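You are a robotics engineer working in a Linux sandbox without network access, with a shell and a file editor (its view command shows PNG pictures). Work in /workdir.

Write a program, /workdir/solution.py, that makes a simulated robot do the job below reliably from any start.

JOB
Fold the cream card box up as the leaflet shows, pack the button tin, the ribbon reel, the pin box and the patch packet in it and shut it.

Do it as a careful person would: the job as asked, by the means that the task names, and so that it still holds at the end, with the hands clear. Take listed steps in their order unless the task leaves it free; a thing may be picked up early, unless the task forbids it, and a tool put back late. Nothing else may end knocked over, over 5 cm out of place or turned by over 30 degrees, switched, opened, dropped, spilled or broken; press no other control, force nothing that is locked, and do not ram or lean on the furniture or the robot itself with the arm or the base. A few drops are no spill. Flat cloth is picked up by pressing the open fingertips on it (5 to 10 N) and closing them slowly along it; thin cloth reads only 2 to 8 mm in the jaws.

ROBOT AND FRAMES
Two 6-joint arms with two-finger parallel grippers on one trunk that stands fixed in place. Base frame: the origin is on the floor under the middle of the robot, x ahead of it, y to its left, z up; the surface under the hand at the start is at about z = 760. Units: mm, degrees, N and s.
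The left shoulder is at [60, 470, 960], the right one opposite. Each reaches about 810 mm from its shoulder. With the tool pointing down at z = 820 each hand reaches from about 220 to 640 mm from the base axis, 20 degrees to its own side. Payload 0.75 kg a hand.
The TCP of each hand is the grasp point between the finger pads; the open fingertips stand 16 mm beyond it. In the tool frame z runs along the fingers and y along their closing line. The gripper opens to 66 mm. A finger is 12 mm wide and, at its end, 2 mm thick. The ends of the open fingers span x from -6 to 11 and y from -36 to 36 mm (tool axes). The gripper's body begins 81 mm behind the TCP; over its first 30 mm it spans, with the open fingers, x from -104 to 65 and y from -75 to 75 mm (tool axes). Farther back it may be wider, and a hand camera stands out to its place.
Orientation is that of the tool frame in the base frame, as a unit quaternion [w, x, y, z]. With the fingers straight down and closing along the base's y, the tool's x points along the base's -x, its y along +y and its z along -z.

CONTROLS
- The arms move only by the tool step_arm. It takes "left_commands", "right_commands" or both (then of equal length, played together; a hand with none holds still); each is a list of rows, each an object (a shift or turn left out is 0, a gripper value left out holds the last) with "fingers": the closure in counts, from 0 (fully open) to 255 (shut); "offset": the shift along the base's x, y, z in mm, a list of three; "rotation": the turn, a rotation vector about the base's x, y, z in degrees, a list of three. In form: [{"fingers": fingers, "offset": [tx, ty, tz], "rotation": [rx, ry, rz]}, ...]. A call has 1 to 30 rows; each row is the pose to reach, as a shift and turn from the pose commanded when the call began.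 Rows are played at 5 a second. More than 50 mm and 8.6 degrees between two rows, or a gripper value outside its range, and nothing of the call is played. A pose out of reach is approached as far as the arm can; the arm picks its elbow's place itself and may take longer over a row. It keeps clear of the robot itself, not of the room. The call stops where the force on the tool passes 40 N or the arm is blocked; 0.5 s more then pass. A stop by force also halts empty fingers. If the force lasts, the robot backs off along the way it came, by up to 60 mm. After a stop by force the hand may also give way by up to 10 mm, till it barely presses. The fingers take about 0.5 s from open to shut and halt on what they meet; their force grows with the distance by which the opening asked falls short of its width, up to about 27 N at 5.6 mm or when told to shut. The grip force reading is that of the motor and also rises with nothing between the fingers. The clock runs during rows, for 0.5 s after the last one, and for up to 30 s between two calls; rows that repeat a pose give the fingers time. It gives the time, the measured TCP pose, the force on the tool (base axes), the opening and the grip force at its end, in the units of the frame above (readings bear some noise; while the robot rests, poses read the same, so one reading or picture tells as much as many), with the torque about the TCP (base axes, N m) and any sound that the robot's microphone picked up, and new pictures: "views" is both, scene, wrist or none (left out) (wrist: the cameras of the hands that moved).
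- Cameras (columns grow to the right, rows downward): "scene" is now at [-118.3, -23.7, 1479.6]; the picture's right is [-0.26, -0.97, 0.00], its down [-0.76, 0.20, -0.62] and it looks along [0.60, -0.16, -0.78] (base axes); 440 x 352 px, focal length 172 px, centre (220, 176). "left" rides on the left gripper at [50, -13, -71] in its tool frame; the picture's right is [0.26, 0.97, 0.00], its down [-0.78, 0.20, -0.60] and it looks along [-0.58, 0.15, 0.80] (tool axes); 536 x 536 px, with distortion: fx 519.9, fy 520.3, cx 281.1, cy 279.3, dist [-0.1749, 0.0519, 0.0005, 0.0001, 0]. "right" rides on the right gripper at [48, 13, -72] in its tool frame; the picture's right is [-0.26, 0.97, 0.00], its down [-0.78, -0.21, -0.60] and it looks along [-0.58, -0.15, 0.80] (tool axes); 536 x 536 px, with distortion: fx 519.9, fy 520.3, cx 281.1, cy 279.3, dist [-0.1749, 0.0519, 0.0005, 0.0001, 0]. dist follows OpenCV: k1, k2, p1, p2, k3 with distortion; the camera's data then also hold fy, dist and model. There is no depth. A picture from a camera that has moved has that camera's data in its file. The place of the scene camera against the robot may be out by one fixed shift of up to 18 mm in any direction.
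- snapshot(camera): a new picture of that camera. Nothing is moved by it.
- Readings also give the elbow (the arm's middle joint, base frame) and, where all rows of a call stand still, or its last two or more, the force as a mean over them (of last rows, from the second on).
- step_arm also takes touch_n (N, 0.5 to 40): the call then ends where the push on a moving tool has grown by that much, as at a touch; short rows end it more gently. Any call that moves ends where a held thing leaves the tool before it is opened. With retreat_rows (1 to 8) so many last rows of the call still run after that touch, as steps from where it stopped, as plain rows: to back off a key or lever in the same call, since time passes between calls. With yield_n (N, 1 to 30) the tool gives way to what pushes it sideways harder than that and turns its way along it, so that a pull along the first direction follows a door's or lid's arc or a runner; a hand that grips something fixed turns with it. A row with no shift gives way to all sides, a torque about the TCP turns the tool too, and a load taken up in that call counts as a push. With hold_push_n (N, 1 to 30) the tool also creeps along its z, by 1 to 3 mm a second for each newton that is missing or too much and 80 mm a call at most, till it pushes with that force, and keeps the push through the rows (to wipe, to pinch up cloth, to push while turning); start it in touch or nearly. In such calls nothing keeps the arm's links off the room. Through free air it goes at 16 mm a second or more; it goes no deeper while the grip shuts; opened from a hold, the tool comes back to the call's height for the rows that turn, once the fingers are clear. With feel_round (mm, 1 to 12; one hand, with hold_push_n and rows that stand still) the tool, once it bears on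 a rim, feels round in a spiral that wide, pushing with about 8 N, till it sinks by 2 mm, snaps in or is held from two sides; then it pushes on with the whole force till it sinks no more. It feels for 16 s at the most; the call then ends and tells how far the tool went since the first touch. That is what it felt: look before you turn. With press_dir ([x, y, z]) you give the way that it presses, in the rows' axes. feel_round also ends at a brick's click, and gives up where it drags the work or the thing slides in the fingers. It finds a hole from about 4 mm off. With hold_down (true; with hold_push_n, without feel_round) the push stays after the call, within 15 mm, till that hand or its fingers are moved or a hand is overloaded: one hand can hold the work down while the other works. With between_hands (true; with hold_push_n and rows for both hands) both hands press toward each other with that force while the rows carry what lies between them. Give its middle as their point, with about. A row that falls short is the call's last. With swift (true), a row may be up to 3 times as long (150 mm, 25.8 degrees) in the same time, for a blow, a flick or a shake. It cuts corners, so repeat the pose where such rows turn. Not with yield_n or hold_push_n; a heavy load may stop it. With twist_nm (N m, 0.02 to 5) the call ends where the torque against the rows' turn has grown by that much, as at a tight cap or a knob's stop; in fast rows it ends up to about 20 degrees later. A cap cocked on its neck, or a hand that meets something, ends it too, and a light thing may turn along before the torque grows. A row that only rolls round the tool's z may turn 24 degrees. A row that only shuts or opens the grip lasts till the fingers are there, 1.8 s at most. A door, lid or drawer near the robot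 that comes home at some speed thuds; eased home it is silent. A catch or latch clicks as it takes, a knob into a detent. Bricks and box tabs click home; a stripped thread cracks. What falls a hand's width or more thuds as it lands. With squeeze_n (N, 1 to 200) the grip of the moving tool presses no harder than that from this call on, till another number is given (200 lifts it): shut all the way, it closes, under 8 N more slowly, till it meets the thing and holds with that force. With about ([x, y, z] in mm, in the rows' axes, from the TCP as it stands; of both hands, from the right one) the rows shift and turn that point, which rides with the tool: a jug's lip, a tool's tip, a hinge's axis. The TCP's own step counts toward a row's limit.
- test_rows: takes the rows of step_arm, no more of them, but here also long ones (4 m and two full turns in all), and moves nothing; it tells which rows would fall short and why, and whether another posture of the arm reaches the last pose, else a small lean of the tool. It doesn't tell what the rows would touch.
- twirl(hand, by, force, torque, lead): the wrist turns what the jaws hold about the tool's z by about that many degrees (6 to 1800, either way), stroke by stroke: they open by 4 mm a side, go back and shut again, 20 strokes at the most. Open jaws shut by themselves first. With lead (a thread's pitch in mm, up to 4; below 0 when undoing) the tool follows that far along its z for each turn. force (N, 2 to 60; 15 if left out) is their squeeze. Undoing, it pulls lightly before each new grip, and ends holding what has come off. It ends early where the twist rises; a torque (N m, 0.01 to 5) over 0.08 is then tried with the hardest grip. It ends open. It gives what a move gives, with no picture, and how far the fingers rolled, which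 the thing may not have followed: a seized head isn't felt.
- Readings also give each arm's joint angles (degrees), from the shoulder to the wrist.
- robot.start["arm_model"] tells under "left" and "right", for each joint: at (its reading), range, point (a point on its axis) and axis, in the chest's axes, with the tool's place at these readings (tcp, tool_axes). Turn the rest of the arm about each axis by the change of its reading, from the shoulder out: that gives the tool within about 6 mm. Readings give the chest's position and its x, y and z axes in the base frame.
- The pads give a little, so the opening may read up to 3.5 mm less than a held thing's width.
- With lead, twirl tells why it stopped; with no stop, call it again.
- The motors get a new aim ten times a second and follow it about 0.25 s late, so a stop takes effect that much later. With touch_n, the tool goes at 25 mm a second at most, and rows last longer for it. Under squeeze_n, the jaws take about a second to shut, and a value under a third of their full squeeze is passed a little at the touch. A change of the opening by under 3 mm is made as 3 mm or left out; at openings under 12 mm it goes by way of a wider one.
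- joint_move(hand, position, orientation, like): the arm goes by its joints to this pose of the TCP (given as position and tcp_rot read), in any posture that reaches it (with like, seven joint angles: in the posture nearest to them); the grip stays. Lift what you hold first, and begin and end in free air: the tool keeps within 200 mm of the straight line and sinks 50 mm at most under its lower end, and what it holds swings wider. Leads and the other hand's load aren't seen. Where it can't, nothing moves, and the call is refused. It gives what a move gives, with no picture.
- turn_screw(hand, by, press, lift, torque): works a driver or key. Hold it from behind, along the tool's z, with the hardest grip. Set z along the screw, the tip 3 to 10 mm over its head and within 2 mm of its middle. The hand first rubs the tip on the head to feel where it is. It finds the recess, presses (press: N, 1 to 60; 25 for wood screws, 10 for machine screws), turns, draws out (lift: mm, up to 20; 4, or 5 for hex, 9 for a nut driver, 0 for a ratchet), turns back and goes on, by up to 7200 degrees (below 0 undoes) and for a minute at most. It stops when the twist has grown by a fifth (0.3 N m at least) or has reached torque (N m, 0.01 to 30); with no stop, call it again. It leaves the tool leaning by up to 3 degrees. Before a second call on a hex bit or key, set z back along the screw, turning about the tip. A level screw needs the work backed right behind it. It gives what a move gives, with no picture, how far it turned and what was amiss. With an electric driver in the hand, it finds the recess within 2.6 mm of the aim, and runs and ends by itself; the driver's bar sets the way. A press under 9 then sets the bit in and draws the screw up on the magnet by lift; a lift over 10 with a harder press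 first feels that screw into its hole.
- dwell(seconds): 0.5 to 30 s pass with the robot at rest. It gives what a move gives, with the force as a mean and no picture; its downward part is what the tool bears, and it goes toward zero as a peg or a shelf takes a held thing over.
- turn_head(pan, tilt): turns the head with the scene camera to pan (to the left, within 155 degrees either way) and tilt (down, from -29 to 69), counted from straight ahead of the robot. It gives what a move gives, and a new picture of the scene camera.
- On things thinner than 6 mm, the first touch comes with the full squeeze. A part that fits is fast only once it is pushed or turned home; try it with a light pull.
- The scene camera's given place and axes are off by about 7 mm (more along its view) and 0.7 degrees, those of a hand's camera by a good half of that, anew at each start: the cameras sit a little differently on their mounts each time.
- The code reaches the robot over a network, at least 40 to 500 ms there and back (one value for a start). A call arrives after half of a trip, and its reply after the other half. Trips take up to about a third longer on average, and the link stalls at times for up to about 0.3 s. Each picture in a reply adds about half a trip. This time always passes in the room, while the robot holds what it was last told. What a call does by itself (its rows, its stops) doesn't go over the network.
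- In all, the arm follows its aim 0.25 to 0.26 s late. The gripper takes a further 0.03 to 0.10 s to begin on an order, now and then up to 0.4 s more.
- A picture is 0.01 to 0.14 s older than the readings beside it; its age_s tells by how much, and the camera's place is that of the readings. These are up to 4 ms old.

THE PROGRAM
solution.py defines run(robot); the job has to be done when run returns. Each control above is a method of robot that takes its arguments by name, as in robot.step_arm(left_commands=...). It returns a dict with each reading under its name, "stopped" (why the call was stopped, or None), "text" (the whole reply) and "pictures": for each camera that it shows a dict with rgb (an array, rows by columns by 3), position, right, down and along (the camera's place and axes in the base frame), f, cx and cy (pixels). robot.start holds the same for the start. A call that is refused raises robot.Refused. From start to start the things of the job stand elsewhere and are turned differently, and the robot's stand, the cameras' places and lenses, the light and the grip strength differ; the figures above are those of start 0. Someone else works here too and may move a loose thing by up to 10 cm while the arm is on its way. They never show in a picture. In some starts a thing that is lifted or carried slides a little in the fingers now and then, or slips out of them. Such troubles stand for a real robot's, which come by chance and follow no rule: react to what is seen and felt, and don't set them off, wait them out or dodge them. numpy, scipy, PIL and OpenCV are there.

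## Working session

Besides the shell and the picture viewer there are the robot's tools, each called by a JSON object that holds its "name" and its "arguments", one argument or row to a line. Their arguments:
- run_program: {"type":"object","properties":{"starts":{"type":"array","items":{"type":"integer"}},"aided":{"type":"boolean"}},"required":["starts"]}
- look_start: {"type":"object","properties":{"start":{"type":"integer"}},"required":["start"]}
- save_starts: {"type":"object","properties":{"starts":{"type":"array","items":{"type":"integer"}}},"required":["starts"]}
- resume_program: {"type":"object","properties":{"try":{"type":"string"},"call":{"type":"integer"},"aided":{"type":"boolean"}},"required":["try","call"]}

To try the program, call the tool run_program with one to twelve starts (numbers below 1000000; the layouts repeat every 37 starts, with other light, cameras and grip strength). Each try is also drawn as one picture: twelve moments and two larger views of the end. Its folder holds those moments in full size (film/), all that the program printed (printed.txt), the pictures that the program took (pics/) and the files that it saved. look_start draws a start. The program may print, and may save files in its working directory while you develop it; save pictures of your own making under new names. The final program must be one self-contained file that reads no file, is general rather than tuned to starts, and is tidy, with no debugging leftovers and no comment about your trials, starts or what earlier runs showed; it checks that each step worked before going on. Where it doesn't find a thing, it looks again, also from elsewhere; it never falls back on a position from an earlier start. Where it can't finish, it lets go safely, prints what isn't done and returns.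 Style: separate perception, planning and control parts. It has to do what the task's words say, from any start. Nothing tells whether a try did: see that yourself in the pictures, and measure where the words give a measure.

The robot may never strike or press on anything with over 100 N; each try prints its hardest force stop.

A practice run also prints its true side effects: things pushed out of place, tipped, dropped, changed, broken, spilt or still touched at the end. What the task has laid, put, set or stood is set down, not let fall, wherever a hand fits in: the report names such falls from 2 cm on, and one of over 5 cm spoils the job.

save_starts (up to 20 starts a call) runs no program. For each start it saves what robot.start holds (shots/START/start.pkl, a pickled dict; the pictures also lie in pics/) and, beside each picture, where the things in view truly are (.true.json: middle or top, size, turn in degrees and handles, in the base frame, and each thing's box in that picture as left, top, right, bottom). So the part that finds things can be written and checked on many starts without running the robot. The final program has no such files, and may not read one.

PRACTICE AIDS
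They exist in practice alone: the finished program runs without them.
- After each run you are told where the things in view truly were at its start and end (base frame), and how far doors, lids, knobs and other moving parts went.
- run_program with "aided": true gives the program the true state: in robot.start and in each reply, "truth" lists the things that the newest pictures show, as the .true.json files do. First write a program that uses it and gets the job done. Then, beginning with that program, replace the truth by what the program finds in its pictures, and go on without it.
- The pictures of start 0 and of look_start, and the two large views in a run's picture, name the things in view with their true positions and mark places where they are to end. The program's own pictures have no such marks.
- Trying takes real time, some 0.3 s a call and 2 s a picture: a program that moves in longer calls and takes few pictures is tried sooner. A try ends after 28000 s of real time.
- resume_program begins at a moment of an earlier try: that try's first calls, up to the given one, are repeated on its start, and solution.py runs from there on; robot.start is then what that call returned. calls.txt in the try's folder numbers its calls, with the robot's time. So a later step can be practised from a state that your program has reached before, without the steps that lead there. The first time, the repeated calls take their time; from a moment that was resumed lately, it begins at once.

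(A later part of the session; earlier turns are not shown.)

```bash
cd /workdir; cat $(ls -d runs/* | tail -1)/log.txt | cut -c1-230; tail -5 $(ls -d runs/* | tail -1)/printed.txt
```

```text
RESUME ears 239.7 239.7
--- ['top', 'inner']
d2 | 0 g-4.6 N24 P+3 | 5 g-0.2 N19 P+6 => got 0.0 rest 0.8 moved [-1.2 -2.6  0.1]
d2 | 1 g-4.6 N20 P+3 | 5 g-0.2 N17 P+5 => got 1 rest 0.6 moved [-1.4 -3.1  0.1]
d2 | 0 g-4.2 N23 P+1 | 5 g-0.2 N19 P+4 => got 1 rest 0.7 moved [-1.1 -2.9  0.1]
0.0 0.7
--- ['top', 'inner']
STOP stopped in row 8 (right hand): the held thing left the tool;
d3 | 1 g-1.5 N21 P+4 | 13 g-0.5 N20 P+5 | 37 g-0.8 N26 P+1 | 54 g-3.9 N14 P+6 => got 56 rest 18.7 moved [-1.9 -5.2  0.4]
d10 | 19 g+2.2 N24 P+3 | 43 g+0.1 N23 P+1 | 62 g-0.5 N21 P+1 | 80 g-2.7 N20 P+6 => got 84 rest 37.6 moved [-1.6 -3.4  0.2]
d18 | 68 g+0.1 N23 P+2 | 92 g-0.2 N26 P-2 | 117 g-1.5 N23 P-1 | 144 g-1.1 N23 P-0 | 159 g-0.9 N26 P+3 => got 158 rest 84.6 moved [-3.5  0.3  0.2]
9.3 75.3
CHECKPOINT hem 367.9
--- ['front']
sync 0.8999999999999773 [ 4.1 -0.6  4.3]
STOP stopped in row 1 (right hand): the force on the tool passed 
d6 | 0 g-1.6 N18 P+2 | 12 g-1.4 N22 P+3 | 32 g-2.0 N21 P+3 | 51 g-2.8 N26 P+2 => got 50 rest 20.3 moved [-1.9 -3.5 -0. ]
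STOP stopped in row 8 (right hand): the held thing left the tool;
d9 | 20 g+2.9 N23 P+3 | 40 g-0.5 N24 P-1 | 60 g-2.0 N20 P+1 | 68 g-3.7 N18 P+6 => got 80 rest 36.0 moved [ -2.2 -10.5   0.4]
sync 0.8999999999999773 [ 2.2 -0.4  3.6]
[ 376.  -260.     1.1]
dragged [-2.7 -11.7 112.5] [-1.7 54.2 112.5] F [-0.2 0.4 -2.7] g65.9/0.0 (-5.1 3.3 0.1|-0.0 0.1 0.5) bear-=71.8 side-=66.6 bear+=73.1 fear-=75.1 side+=65.6 front=34.8 inner=70.5 top=9.4 fear+=70.8
CHECKPOINT wall 439.8
left 36 12 True [-59.1  54.7  64.  -59.6  38.  163.9]
hold at [-96.5 -25.    0. ]
hold [-77.9 -25.2 2.0] [-107.1 -25.3 12.8] F [-3.0 -0.6 21.1] g31.1/1.4 (-6.6 3.2 -0.1|0.1 -0.0 0.6) side-=92.0 fear-=88.2 side+=65.6 front=33.0 inner=70.5 top=9.4 fear+=70.8
sync 0.9000000000000341 [-1.   0.9 -4.5]
raise [-59.9 105.8 30.9] [-58.4 61.0 76.7] F [-6.9 20.3 -4.4] g64.1/0.1 (1.6 -8.1 -0.1|0.1 -0.0 -0.8) side-=92.0 fear-=88.6 side+=65.6 front=51.1 inner=70.5 top=9.4 fear+=70.8
lay [-59.1 107.0 27.2] [-58.5 71.7 64.1] F [-2.1 15.0 3.4] g51.1/21.7 (1.6 -8.8 -0.1|0.1 -0.0 -0.8) side-=91.9 fear-=88.7 side+=66.0 front=44.3 inner=96.5 top=0.5 fear+=70.8
lay [-58.9 105.5 23.3] [-58.6 71.3 59.6] F [-3.6 16.2 7.8] g49.9/24.1 (1.7 -9.1 -0.1|0.1 -0.0 -0.8) side-=91.9 fear-=88.7 side+=67.8 front=41.5 inner=102.8 top=0.5 fear+=70.8
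lay [-59.0 103.3 20.7] [-58.6 68.7 56.3] F [-2.9 11.2 7.3] g49.7/8.8 (1.7 -9.1 -0.0|0.0 -0.1 -0.8) side-=91.9 fear-=88.7 side+=69.3 front=41.6 inner=103.0 top=4.9 fear+=70.8
lay [-59.0 101.9 21.4] [-58.8 66.1 55.9] F [-2.3 9.9 8.0] g49.7/9.6 (1.7 -9.2 -0.1|0.1 -0.0 -0.8) side-=91.9 fear-=88.7 side+=69.1 front=44.0 inner=103.0 top=5.0 fear+=70.8
CHECKPOINT laid 479.4
released [-75.6 -25.3 97.3] [-141.5 -25.5 97.1] F [0.0 -0.4 -1.0] g65.9/0.1 (-8.7 -13.2 0.1|-0.0 -0.1 -0.6) side-=77.5 fear-=75.6 side+=69.5 front=43.7 inner=102.9 top=5.8 fear+=70.8
hold at [ 96.5 -25.    0. ]
hold [104.2 -26.8 12.5] [75.0 -26.7 1.9] F [1.0 -0.5 21.3] g31.1/0.1 (-8.7 -13.7 -0.1|0.0 -0.0 -0.5) side-=78.2 fear-=75.7 side+=90.5 front=42.5 inner=102.7 top=7.2 fear+=70.8
both [-59.0 101.9 21.4] [-58.8 66.1 55.9] F [-2.3 9.9 8.0] g49.7/9.6 (-8.7 -13.7 -0.1|0.0 -0.0 -0.5) side-=78.2 fear-=75.8 side+=90.6 front=42.5 inner=102.7 top=7.2 fear+=70.8
push [-70.3 97.0 19.9] [-70.2 61.5 54.1] F [-2.0 3.5 1.0] g49.3/4.1 (-8.7 -13.7 -0.1|0.1 -0.0 -0.5) side-=78.4 fear-=75.9 side+=90.6 front=42.3 inner=102.7 top=7.5 fear+=70.8
push [-70.3 96.2 21.0] [-70.2 59.8 53.2] F [-0.4 0.0 -0.1] g48.6/15.0 (-8.8 -13.7 0.2|0.0 0.1 -0.5) side-=78.3 fear-=79.3 side+=90.8 front=44.3 inner=104.1 top=6.4 fear+=70.8
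push [-70.3 96.1 21.3] [-70.3 59.2 51.7] F [-2.1 3.4 -0.5] g47.9/24.1 (-8.7 -13.6 0.0|-0.0 0.0 -0.5) side-=78.8 fear-=81.6 side+=90.8 front=45.7 inner=108.6 top=2.3 fear+=70.8
push [-69.5 97.0 21.4] [-69.7 59.2 50.1] F [-2.6 1.4 1.5] g47.5/23.1 (-8.6 -13.2 -0.2|0.0 -0.0 -0.8) side-=79.7 fear-=84.3 side+=90.9 front=46.8 inner=109.7 top=2.3 fear+=70.8
push [-69.4 97.9 20.5] [-69.6 59.8 48.3] F [0.1 -1.4 11.0] g47.2/20.9 (-8.6 -13.2 -0.1|0.0 -0.0 -0.8) side-=81.9 fear-=84.5 side+=90.9 front=45.3 inner=111.3 top=3.0 fear+=70.8
push [-68.5 101.0 14.0] [-69.3 63.8 41.2] F [-2.6 2.8 7.5] g46.1/24.7 (-8.7 -13.2 -0.2|-0.0 0.0 -0.8) side-=90.0 fear-=86.2 side+=91.0 front=37.7 inner=116.5 top=7.7 fear+=70.8
released [140.2 -25.2 97.0] [74.7 -25.1 97.1] F [-0.2 0.1 -2.2] g65.5/0.0 (-8.2 -13.5 0.1|-0.1 -0.0 -0.7) side-=90.2 fear-=86.4 side+=90.2 front=37.4 inner=116.7 top=7.9 fear+=70.8
CHECKPOINT held 523.6
astride [57.4 51.6 33.5] [56.9 114.1 35.0] F [-5.1 -1.1 25.9] g62.6/0.1 (-7.4 -13.5 7.3|-4.5 0.0 -0.7) side-=90.9 fear-=86.4 side+=90.9 front=37.4 inner=115.4 top=10.6 fear+=87.1
closing [57.9 70.0 32.6] [57.8 111.6 34.7] F [-3.1 -0.1 29.4] g41.6/18.7 (-9.2 -15.1 8.3|-5.0 0.1 -1.7) side-=90.9 fear-=86.4 side+=91.0 front=37.4 inner=114.8 top=11.3 fear+=87.2
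shut [58.0 70.5 30.6] [58.1 111.7 34.8] F [-8.9 -4.6 30.6] g41.4/13.4 (-8.7 -15.0 8.9|-5.6 0.0 -1.6) side-=90.7 fear-=86.4 side+=90.9 front=37.4 inner=114.5 top=11.3 fear+=87.1
STOP stopped in row 9 (left hand): the force on the tool passed i
out [-70.4 135.9 10.1] [-74.2 96.3 37.4] F [-3.8 7.3 -0.3] g48.2/32.0 (-26.1 6.0 16.7|-9.8 1.4 -8.8) side-=90.1 fear-=86.4 side+=90.7 front=37.4 inner=113.9 top=11.3 fear+=87.1
f10 [-72.6 103.9 14.6] [-76.5 71.0 49.0] F [-2.8 3.3 2.9] g47.7/30.3 (-8.9 -8.9 32.9|-20.7 0.4 -0.6) side-=76.7 fear-=86.4 side+=80.7 front=37.4 inner=103.1 top=6.4 fear+=79.8
f18 [-72.9 104.8 13.5] [-76.9 71.9 47.9] F [-1.4 2.4 9.9] g47.7/29.9 (-9.3 -8.5 32.9|-21.0 0.2 -0.8) side-=77.0 fear-=86.4 side+=80.7 front=37.4 inner=103.1 top=6.8 fear+=79.7
f26 [-72.8 109.6 3.3] [-76.2 77.2 36.2] F [2.1 -4.2 12.7] g46.3/25.8 (-9.9 -4.6 42.5|-27.5 0.3 -1.2) side-=77.4 fear-=86.4 side+=80.4 front=37.4 inner=101.5 top=9.4 fear+=77.8
f32 [-72.8 109.6 3.2] [-76.2 77.2 36.1] F [0.3 -0.9 16.3] g46.3/25.0 (-9.9 -4.6 42.5|-27.7 0.3 -1.2) side-=77.4 fear-=86.4 side+=80.4 front=37.4 inner=101.4 top=9.4 fear+=77.8
tilt4 [58.3 95.4 33.9] [59.4 112.5 37.5] F [-4.1 -3.3 28.6] g17.5/12.2 (-9.9 -3.8 43.8|-28.6 0.3 -1.2) side-=77.1 fear-=86.4 side+=80.3 front=37.4 inner=100.6 top=10.0 fear+=78.0
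tilt8 [58.4 96.5 33.3] [59.4 112.8 37.8] F [-2.0 -1.3 26.2] g16.9/12.2 (-9.3 -1.9 47.1|-31.0 0.3 -1.0) side-=76.4 fear-=86.4 side+=80.1 front=37.4 inner=99.5 top=10.3 fear+=78.7
done [60.0 95.9 140.0] [61.4 125.1 148.6] F [-0.1 -0.3 -2.4] g30.4/0.1 (-16.0 -4.3 65.0|-38.2 6.0 -2.0) side-=50.6 fear-=85.8 side+=54.8 front=84.5 inner=12.4 top=1.0 fear+=86.2
CHECKPOINT latched 592.9
```

```bash
cd /workdir; ls dev; wc -l dev/*.py; cat dev/core.py
```

```text
006_start19.pkl
006_start21.pkl
an1.py
an2.py
b.sh
cache_395_300_1001.pkl
cal1.py
cal2.py
calL19.pkl
ck
control.py
core.py
devtools.py
e1.py
e10.py
e11.py
e12.py
e2.py
e3.py
e4.py
e5.py
e6.py
e7.py
e8.py
e9.py
fing.py
fold.py
fold_old.py
hinges.py
m.py
r.py
rect0.py
rect1.py
resume.txt
t1.py
t2.py
t3.py
vision.py
vt.py
   13 dev/an1.py
   16 dev/an2.py
   14 dev/cal1.py
   48 dev/cal2.py
  172 dev/control.py
   49 dev/core.py
   81 dev/devtools.py
   24 dev/e1.py
   20 dev/e10.py
   13 dev/e11.py
    4 dev/e12.py
   33 dev/e2.py
   32 dev/e3.py
   19 dev/e4.py
   15 dev/e5.py
   14 dev/e6.py
   18 dev/e7.py
   16 dev/e8.py
    4 dev/e9.py
   21 dev/fing.py
  168 dev/fold.py
   66 dev/fold_old.py
   15 dev/hinges.py
    9 dev/m.py
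    7 dev/r.py
   16 dev/rect0.py
   35 dev/rect1.py
   17 dev/t1.py
   19 dev/t2.py
    9 dev/t3.py
  130 dev/vision.py
   21 dev/vt.py
 1138 total
import re
import numpy as np, cv2
from scipy.spatial.transform import Rotation as Rot
np.set_printoptions(precision=1,suppress=True,linewidth=200)
def rot(axis,deg):
    a=np.eye(3)['xyz'.index(axis)] if isinstance(axis,str) else np.asarray(axis,float)/np.linalg.norm(axis)
    return Rot.from_rotvec(a*np.radians(deg)).as_matrix()
def pose(R=None,p=(0,0,0)):
    T=np.eye(4)
    if R is not None: T[:3,:3]=R
    T[:3,3]=p; return T
def inv(T): return pose(T[:3,:3].T,-T[:3,:3].T@T[:3,3])
def apply(T,P): return np.asarray(P,float)@T[:3,:3].T+T[:3,3]
def rotvec(R): return Rot.from_matrix(R).as_rotvec(degrees=True)
def from_rotvec(v): return Rot.from_rotvec(np.asarray(v,float),degrees=True).as_matrix()
def turn_about(axis,point,deg):
    R=rot(axis,deg); p=np.asarray(point,float); return pose(R,p-R@p)
def blend(A,B,t):
    return pose(from_rotvec(t*rotvec(B[:3,:3]@A[:3,:3].T))@A[:3,:3],A[:3,3]+t*(B[:3,3]-A[:3,3]))
def unit(v): v=np.asarray(v,float); return v/np.linalg.norm(v)
DOWN=np.diag([-1.,1,-1])
SH={'left':np.array([60,470,960.]),'right':np.array([60,-470,960.])}
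LIM=np.array([[-175,175],[-104,70],[2,178],[-175,175],[-105,126],[-175,175]],float)
def joints_of(reply,h):
    q=np.array(reply[h+'_joint angles'],float)[[0,1,3,4,5,6]]
    return q*([-1,1,1,-1,1,-1] if h=='left' else 1)
def fk(h,q,frames=False):
    T=pose(None,SH[h]); F=[]
    for ax,a,off in zip('zyyzyz',q,([0,0,0],[59.5,0,300],[0,0,200],[0,0,100],[0,0,104.8],[0,0,95.1])):
        T=T@pose(rot(ax,a)); F.append(T); T=T@pose(None,off)
    return (T,F) if frames else T
def ik(h,T):
    w=T[:3,3]-199.9*T[:3,2]-SH[h]; r=np.hypot(w[0],w[1]); d=np.linalg.norm(w); L1=np.hypot(59.5,300); L2=300; b=np.degrees(np.arctan2(59.5,300))
    c=(d*d-L1*L1-L2*L2)/(2*L1*L2)
    if abs(c)>1: return None
    e=np.arccos(c); q1=np.degrees(np.arctan2(w[1],w[0]))
    q2=np.degrees(np.arctan2(r,w[2])-np.arctan2(L2*np.sin(e),L1+L2*np.cos(e)))-b; q3=np.degrees(e)+b
    M=(rot('z',q1)@rot('y',q2+q3)).T@T[:3,:3]
    q5=np.degrees(np.arccos(np.clip(M[2,2],-1,1))); q4=np.degrees(np.arctan2(M[1,2],M[0,2])); q6=np.degrees(np.arctan2(M[2,1],-M[2,0]))
    return np.array([q1,q2,q3,q4,q5,q6])
CAM={'right':(np.array([48.6,13.3,-73.4]),np.array([[-0.2565,0.9665,0],[-0.776,-0.206,-0.596],[-0.576,-0.153,0.803]]).T),
     'left':(np.array([48.8,-13.2,-72.4]),np.array([[0.2565,0.9665,0],[-0.776,0.206,-0.596],[-0.576,0.153,0.803]]).T)}
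def ortho(R):
    u,_,vt=np.linalg.svd(R); return u@vt
CAMT={h:pose(ortho(R),p) for h,(p,R) in CAM.items()}
def look_pose(h,eye,target,down):
    z=unit(np.subtract(target,eye)); x=unit(np.cross(down,z)); return pose(np.array([x,np.cross(z,x),z]).T,eye)@inv(CAMT[h])
def tcp_of(reply,h):
    q=reply[h+'_tcp_rot']; return pose(Rot.from_quat([q[1],q[2],q[3],q[0]]).as_matrix(),reply[h+'_position'])
```

```bash
cd /workdir; cat dev/control.py dev/devtools.py
```

```text
TABLE=760.
TIP=np.array([2.9,0,16.7])
GIVE=np.array([.14,.14,.13,.3,.28,.3])
COMPLY=np.array([.2,.18,.2,.4,.4,.5])
LOADED=1.7
def gravity(h,q):
    _,F=fk(h,q,True); tq=np.zeros(6)
    for k,c,m in ((1,[20,0,200],.8),(2,[0,0,100],.33),(3,[0,0,60],.4),(4,[0,0,45],.12),(5,[-15,0,15],.75)):
        p=apply(F[k],c)
        for j in range(1,k+1):
            a=F[j][:3,'xyz'.index('zyyzyz'[j])]; d=p-F[j][:3,3]; tq[j]+=9.81e-3*m*(d[0]*a[1]-d[1]*a[0])
    return tq
def dead_band(g): return np.array([.18,.2+.085*abs(g[1]),.33,.2,.23,.15])
def counts(gap): return float(np.clip((65.9-gap)/.2595,0,255)) if gap>0 else 255.
def jacobian(h,q,point):
    _,F=fk(h,q,True); A=[F[j][:3,'xyz'.index('zyyzyz'[j])] for j in range(6)]
    return np.array([np.r_[np.cross(a,point-f[:3,3]),a] for a,f in zip(A,F)]).T
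class Hand:
    def __init__(s,robot,name):
        s.robot=robot; s.name=name; s.cal=np.zeros(18); s.lag=np.zeros(6); s.bias=np.zeros(6); s.push=np.zeros(3)
        s.reply=robot.start; s.q=s.read(); s.cmd=fk(name,s.q-GIVE*gravity(name,s.q)); s.gap=66.; s.calibrated=False; s.synced=False
    def base(s,cal=None): return twist((s.cal if cal is None else cal)[12:],SH[s.name])
    def mount(s,cal=None): return CAMT[s.name]@twist((s.cal if cal is None else cal)[6:12],np.zeros(3))
    def true(s,q,cal=None): return s.base(cal)@fk(s.name,q+(s.cal if cal is None else cal)[:6])
    def joints(s,T):
        q=ik(s.name,inv(s.base())@T); return None if q is None else q-s.cal[:6]
    def reaches(s,T,margin=3.):
        q=s.joints(T); return q is not None and bool(np.all((q>LIM[:,0]+margin)&(q<LIM[:,1]-margin))) and q[2]>22 and q[4]>12
    def read(s): return ik(s.name,tcp_of(s.reply,s.name))
    def now(s): return s.true(s.read())
    def opening(s): return s.reply[s.name+'_finger_gap']
    def force(s): return np.array(s.reply.get(s.name+'_mean force',s.reply[s.name+'_wrist_force']))
    def send(s,Ts,gaps,**opt):
        while Ts:
            rows=[dict(offset=[float(v) for v in T[:3,3]-s.cmd[:3,3]],rotation=[float(v) for v in rotvec(T[:3,:3]@s.cmd[:3,:3].T)],fingers=counts(g)) for T,g in zip(Ts[:30],gaps)]
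            s.reply=s.robot.step_arm(**{s.name+'_commands':rows},**opt); done=len(rows); s.cmd=Ts[done-1]; why=s.reply['stopped']
            trace(s)
            if why:
                log('STOP',why[:60]); s.cmd=tcp_of(s.reply,s.name); s.synced=False
                if 'held thing left' not in why:
                    s.q=s.read(); s.push=np.zeros(3); s.lag=np.zeros(6); return False
                done=int(re.search(r'row (\d+)',why).group(1))-1
                if np.linalg.norm(rotvec(Ts[done][:3,:3]@s.cmd[:3,:3].T))>8: Ts=Ts[:done]+[blend(s.cmd,Ts[done],.5)]+Ts[done:]; gaps=gaps[:done+1]+gaps[done:]
            Ts,gaps=Ts[done:],gaps[done:]
        return True
    @property
    def aim(s): return s.true(s.q)
    def order(s,q,push):
        g=gravity(s.name,q); tq=jacobian(s.name,q,apply(fk(s.name,q),TIP))[:3].T@push/1000
        loaded=np.clip(tq/4,-1,1)*LOADED
        s.lag=np.clip(s.lag+5*(q-s.q)+np.clip(.15*tq,-.4,.4),np.maximum(loaded,0)-1,np.minimum(loaded,0)+1); s.q=q
        return fk(s.name,q-GIVE*g+COMPLY*tq+s.lag*dead_band(g)+s.bias)
    def follow(s,path,speed=6.,gap=None,hold=0,push=(0,0,0),**opt):
        """path: true poses, or (pose, gap) pairs."""
        Ts=[]; gaps=[]; push=np.asarray(push,float)
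        if gap is not None: s.gap=gap
        for w in path:
            T,g=w if isinstance(w,tuple) else (w,s.gap); A=s.aim
            n=int(max(1,np.ceil(np.linalg.norm(T[:3,3]-A[:3,3])/speed),np.ceil(np.linalg.norm(rotvec(T[:3,:3]@A[:3,:3].T))/min(7.,speed*.6))))
            for i in range(1,n+1):
                s.push=s.push+np.clip(push-s.push,-3,3)
                Ts.append(s.order(s.joints(blend(A,T,i/n)),s.push)); gaps.append(s.gap+(g-s.gap)*i/n)
            s.gap=g
        for _ in range(hold):
            s.push=s.push+np.clip(push-s.push,-3,3); Ts.append(s.order(s.q,s.push)); gaps.append(s.gap)
        return s.send(Ts,gaps,**opt)
    def go(s,T,speed=35.,**k): return s.follow([T],speed,**k)
    def travel(s,T,gap=None,hold=0):
        """A free move along a line in joint space, arched where that would dip."""
        q0,q1=s.q,s.joints(T); floor=min(s.aim[2,3],T[2,3]); way=[]
        for t in np.linspace(0,1,int(np.abs(q1-q0).max()/3)+2)[1:]:
            W=s.true(q0+t*(q1-q0)); W[2,3]=max(W[2,3],floor)
            way.append(W if s.joints(W) is not None else s.true(q0+t*(q1-q0)))
        keep=[s.aim]
        for W,N in zip(way,way[1:]):
            if np.linalg.norm(N[:3,3]-keep[-1][:3,3])>35 or np.linalg.norm(rotvec(N[:3,:3]@keep[-1][:3,:3].T))>7: keep.append(W)
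        return s.follow(keep[1:]+[T],35,gap,hold)
    def error(s): return apply(s.now(),TIP)-apply(s.aim,TIP)
    def servo(s,path,speed=3.,tol=1.2,tries=3,limit=28.,**opt):
        """Follows the path, then leans into the remaining error.  Tells whether the hand got there."""
        s.follow(path,speed,**opt); opt.pop('gap',None); opt.pop('hold',None)
        for _ in range(tries):
            if np.linalg.norm(s.error())<tol or np.linalg.norm(s.force())>limit: break
            step=s.q-s.read(); s.extra=step*min(1,5/np.linalg.norm(s.error()))
            s.bias=s.bias+s.extra; s.follow([],hold=1,**opt)
        return np.linalg.norm(s.error())<2*tol
    def relax(s,**opt):
        """Takes the leaning back."""
        start=s.bias; n=int(np.abs(start).max()/.4)+1; rows=[]
        for k in range(n): s.bias=start*(1-(k+1)/n); rows.append(s.order(s.q,s.push))
        s.send(rows,[s.gap]*n,**opt)
    def trim(s,force):
        """The push to ask for next, so that the reading comes to the given downward force."""
        return np.array([0,0,float(np.clip(s.push[2]-.6*(force-s.force()[2]),-force-15,0))])
    def press(s,force,tol=3.,**opt):
        push=[0,0,min(s.push[2],-.7*force)]
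        for _ in range(5):
            s.follow([],hold=max(2,int(abs(push[2]-s.push[2])/3)+1),push=push,**opt)
            if abs(s.force()[2]-force)<tol: break
            push=s.trim(force)
    def sync(s):
        if getattr(s,'synced',False): return
        T=s.order(s.q,s.push); x,y,z,w=Rot.from_matrix(T[:3,:3]).as_quat(); t=s.reply['time_s']
        s.reply=s.robot.joint_move(hand=s.name,position=[float(v) for v in T[:3,3]],orientation=[float(v) for v in (w,x,y,z)],like=s.reply[s.name+'_joint angles'])
        s.cmd=T; s.synced=True; log('sync',s.reply['time_s']-t,s.error())
    def look(s):
        r=s.robot.snapshot(camera=s.name); s.shot=r
        v=View(r['pictures'][s.name],s.name,s.opening(),s.mount() if s.calibrated else None); v.q=s.read(); v.T=s.true(v.q)@s.mount(); return v
def flat_pose(b): return pose(rot('z',b[2]),[b[0],b[1],TABLE])
def flat_params(B): return np.array([B[0,3],B[1,3],np.degrees(np.arctan2(B[1,0],B[0,0]))])
CAL_SD=np.array([1.5,.5,.5,3,1.5,3, .4,.4,.4,3,3,4, .3,.3,.3,1,1,1])
def bundle(hand,obs,b,free_box=True):
    def res(x):
        B=flat_pose(x[18:] if free_box else b); r=[]
        for v,P,tgt,n in obs:
            r.append(((v.pix(apply(inv(hand.true(v.q,x[:18])@hand.mount(x[:18]))@B,P))-tgt)*n).sum(1)*np.sqrt(25/len(P))/.5)
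        return np.concatenate(r+[x[:18]/CAL_SD,(x[18:]-b)/[30,30,5]])
    sol=least_squares(res,np.r_[hand.cal,b],x_scale=np.r_[CAL_SD,3,3,1]); hand.cal=sol.x[:18]
    return sol.x[18:] if free_box else b,np.sqrt(np.mean(sol.fun[:-21]**2))
def observe_flat(hand,B,first):
    v=hand.look(); B1,_=search_flat(v,B,*((56,9,4,4.) if first else (12,3,3,3.)))
    got=fit_flat(v,inv(v.T)@B1)
    if got is None: return None
    C,info=got; 
    if info['inl']<.75*info['n']: return None
    P,N,_=flat_edges(); uv,n,ok=image_edges(v,C,P,N); off,st=match(v,uv,n,2); g=ok&(st>.04)&(abs(off)<1)
    return v,P[g],(uv+off[:,None]*n)[g],n[g]
def view_pose(hand,B,yaw,tx,ty,target,dist):
    R=B[:3,:3]@rot('x',tx)@rot('y',ty)@rot('z',yaw)@DOWN@hand.mount()[:3,:3]
    return pose(R,apply(B,[*target,0])-R[:,2]*dist)@inv(hand.mount())
def calibrate(hand,B):
    obs=[]; b=flat_params(B)
    for k,(yaw,tx,ty,tgt,d) in enumerate([(15,0,25,(20,-10),400),(15,0,25,(20,-200),380),(-40,-25,0,(0,-150),300),(-70,-10,-15,(-20,-60),320),(-20,20,10,(0,50),280),(50,-20,30,(0,60),280),(100,-30,0,(0,40),330),(100,15,-10,(0,80),260)]):
        T=view_pose(hand,flat_pose(b),yaw,tx,ty,tgt,d)
        if not hand.reaches(T): log('skip',k); continue
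        hand.go(T,hold=2)
        o=observe_flat(hand,flat_pose(b),len(obs)<2)
        if o: obs.append(o); b,rms=bundle(hand,obs,b); pass
    hand.calibrated=True
    return flat_pose(b)
def tip_pose(R,tip,y=0.):
    """Pose of the hand whose fingertip point (y along the closing line) is at tip."""
    return pose(R,np.asarray(tip,float)-R@(TIP+[0,y,0]))
def relocate(hand,B):
    hand.go(view_pose(hand,B,15,0,25,(0,0),330),hold=2)
    v,P,tgt,n=observe_flat(hand,B,False)
    sol=least_squares(lambda b:((v.pix(apply(inv(v.T)@flat_pose(b),P))-tgt)*n).sum(1),flat_params(B),loss='cauchy')
    return flat_pose(sol.x)
BODY=np.array([(x,y,-81) for x in (-104,65) for y in (-75,75)]+[(x,y,17) for x in (-6,11) for y in (-36,36)],float)
def lowest(T): return apply(T,BODY)[:,2].min()-TABLE
def left_views(hand,B,count=8):
    found=[]
    for az in (80,105,130):
        for el in (32,48,64):
            for dist in (250,330,430):
                eye=apply(B,[0,70,0]+dist*np.r_[np.cos(np.radians(el))*heading(az),np.sin(np.radians(el))]); target=apply(B,[0,70,0])
                for roll in range(-180,180,45):
                    T=look_pose('left',eye,target,rot(target-eye,roll)@[0,0,-1.]); q=hand.joints(T)
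                    if hand.reaches(T,8) and lowest(T)>90 and T[2,2]<-.35 and abs(q[3])<75 and abs(q[5])<150 and q[4]>20 and T[0,3]>270: found.append((T,q,dist))
    Q=np.array([np.r_[q*[1.5,1,1,1.5,1,.5],dist/6] for _,q,dist in found]); first=np.argmin([np.abs(q-hand.q).sum()-dist for _,q,dist in found]); chosen=[first]
    while len(chosen)<min(count,len(Q)): chosen.append(np.argmax(np.linalg.norm(Q[:,None]-Q[chosen],axis=2).min(1)))
    order=[chosen.pop(0)]
    while chosen: order.append(chosen.pop(np.argmin(np.abs(Q[chosen,:6]-Q[order[-1],:6]).max(1))))
    return [found[k][0] for k in order]
def calibrate_left(hand,B):
    obs=[]; b=flat_params(B)
    for T in left_views(hand,B):
        hand.travel(T,hold=2); o=observe_flat(hand,B,len(obs)<2)
        if o: obs.append(o); _,rms=bundle(hand,obs,b,False)
        log('left view',hand.q,o and (len(o[1]),round(rms,2)))
    hand.calibrated=True
def heading(a): return np.array([np.cos(np.radians(a)),np.sin(np.radians(a))])
import pickle,os
LOG=open('log.txt','w'); TRACE=[]; NS=[0]
def log(*a): print(*a,file=LOG,flush=True)
def snap(im,tag):
    NS[0]+=1; cv2.imwrite('d%03d_%s.jpg'%(NS[0],tag),im[:,:,::-1],[1,92])
def trace(h):
    r=h.reply
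    for l in re.findall('.*(?:sound|click|hear).*',r['text']): log('SOUND',l[:100])
    TRACE.append(dict(h=h.name,cmd=h.cmd,M=tcp_of(r,h.name),F=r[h.name+'_wrist_force'],mom=r[h.name+'_moment'],t=r['time_s']))
SHORT={'left side':'side+','right side':'side-','left front ear':'fear+','right front ear':'fear-','left back ear':'bear+','right back ear':'bear-','front wall':'front','wall top':'top','inner wall':'inner','back wall':'back','lid':'lid','left lid wing':'wing+','right lid wing':'wing-','lid flap':'flap'}
def truth(r):
    out={}
    for t in r.get('truth',[]):
        n=t['name'].replace('cream card box ','')
        if n in SHORT: out[SHORT[n]]=t['now']
        if n=='cream card box': out['box']=(t['centre'],round((t['yaw'])%360-180,1),t['tilt'])
    return out
def true_box(robot):
    b=[t for t in robot.start['truth'] if t['name']=='cream card box'][0]
    return pose(rot('z',b['yaw']-180),[*b['centre'][:2],760])
def report(h,tag,B,cams=('left',)):
    T=truth(h.reply)
    for c in cams:
        r=h.robot.snapshot(camera=c); T.update(truth(r)); snap((255*(r['pictures'][c]['rgb']/255.)**.6).astype(np.uint8),tag+'_'+c)
    log(tag,'tip',apply(inv(B)@h.now(),TIP),'aim',apply(inv(B)@h.aim,TIP),'F',h.force(),'gap',h.opening(),'grip',h.reply[h.name+'_grasp_force'],{k:v for k,v in T.items() if v!=0})
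def save(name,obj): pickle.dump(obj,open(name+'.pkl','wb'))
def cached_cal(R,robot):
    B=true_box(robot); key='/workdir/dev/cache_%d_%d_%d.pkl'%(B[0,3],-B[1,3],robot.start['right_position'][2])
    if os.path.exists(key):
        R.cal,B=pickle.load(open(key,'rb')); R.calibrated=True; return B
    B=calibrate(R,B)
    try: pickle.dump((R.cal,B),open(key,'wb'))
    except OSError as e: log('no cache',e); save('cal',(R.cal,B))
    return B
import glob
def checkpoint(robot,tag,**state):
    t=robot.dwell(seconds=.5)['time_s']; out={}
    for k,v in state.items():
        out[k]=('hand',{a:b for a,b in v.__dict__.items() if a not in ('robot','shot','reply')}) if type(v).__name__=='Hand' else ('val',v)
    pickle.dump((tag,t,out),open('ck_%s.pkl'%tag,'wb')); log('CHECKPOINT',tag,t)
def restore(robot):
    t=robot.start['time_s']; f=open('/workdir/dev/resume.txt').read().strip(); tag,t0,out=pickle.load(open(f,'rb')); log('RESUME',tag,t0,t); st={}
    for k,(kind,v) in out.items():
        if kind=='hand': h=Hand(robot,v['name']); h.__dict__.update(v); st[k]=h
        else: st[k]=v
    return st
CEN={'side-':(-122.1,0),'side+':(122.1,0),'front':(0,117.2),'fear-':(-122,117.5),'fear+':(122,117.5),'top':(0,146.1),'inner':(0,174.4),'back':(0,-117.4),'bear-':(-122,-116.8),'bear+':(122,-116.8),'lid':(0,-229.5)}
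PIV={'side-':(-96.5,0),'side+':(96.5,0),'front':(0,91.5),'fear-':(-122.8,88.3),'fear+':(122.8,88.3),'top':(0,142.6),'inner':(0,149.3),'back':(0,-91.5),'bear-':(-122.8,-88.4),'bear+':(122.8,-88.4),'lid':(0,-142.7),'wing-':(-91.4,-229.5),'wing+':(91.4,-229.5),'flap':(0,-316)}
ANG={}
def true_state(r):
    """Box pose from the truth of a reply (also updates ANG)."""
    items=[]; B0=None
    for t in r.get('truth',[]):
        n=SHORT.get(t['name'].replace('cream card box ',''))
        if n: ANG[n]=t['now']; items.append((n,t))
        if t['name']=='cream card box': B0=pose(rot('z',t['yaw']-180),[*t['centre'][:2],760]); items.append(('base',t))
    if B0 is None:
        if len(items)<2: return None
        B0=ANG['B']
    F=frames(ANG); P=[]; Q=[]; seen={n for n,_ in items}|{'base'}
    def chain(n): return n=='base' or (n in seen and chain(PANELS[n][0]))
    for n,t in items:
        if n=='base': P.append([0,0,1.5]); Q.append(t['centre']); continue
        if chain(PANELS[n][0]): P.append(apply(F[n],[*PIV[n],1.5])); Q.append(t['pivot'])
        if n in CEN and chain(n): P.append(apply(F[n],[*CEN[n],1.5])); Q.append(t['centre'])
    P=np.array(P); Q=np.array(Q,float)
    x=least_squares(lambda x:np.r_[(apply(B0@twist(x,np.zeros(3)),P)-Q).ravel(),x[:3]*.1],np.zeros(6)).x
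    ANG['B']=B0@twist(x,np.zeros(3)); return ANG['B']
def brief(B):
    if B is None: return '-'
    r=rotvec(B[:3,:3]); return '(%.1f %.1f %.1f|%.1f %.1f %.1f)'%(*B[:3,3],*r)
def where(robot,cams=('scene',)):
    r=None
    for c in cams: r=robot.snapshot(camera=c)
    T=true_state(r); return flat_pose(flat_params(T))
def rep(h,tag,B,cams=(),keys=None):
    r=h.reply
    for c in cams:
        r=h.robot.snapshot(camera=c); snap((255*(r['pictures'][c]['rgb']/255.)**.6).astype(np.uint8),tag+'_'+c)
    T=true_state(r); C=inv(B)@h.now(); g=h.opening(); f=lambda v:'['+' '.join('%.1f'%x for x in v)+']'
    log(tag,f(apply(C,TIP-[0,g/2,0])),f(apply(C,TIP+[0,g/2,0])),'F',f(h.force()),'g%.1f/%.1f'%(g,h.reply[h.name+'_grasp_force']),brief(None if T is None else inv(B)@T),' '.join('%s=%.1f'%(k,v) for k,v in ANG.items() if k!='B' and abs(v)>.3 and (keys is None or k in keys)))
```

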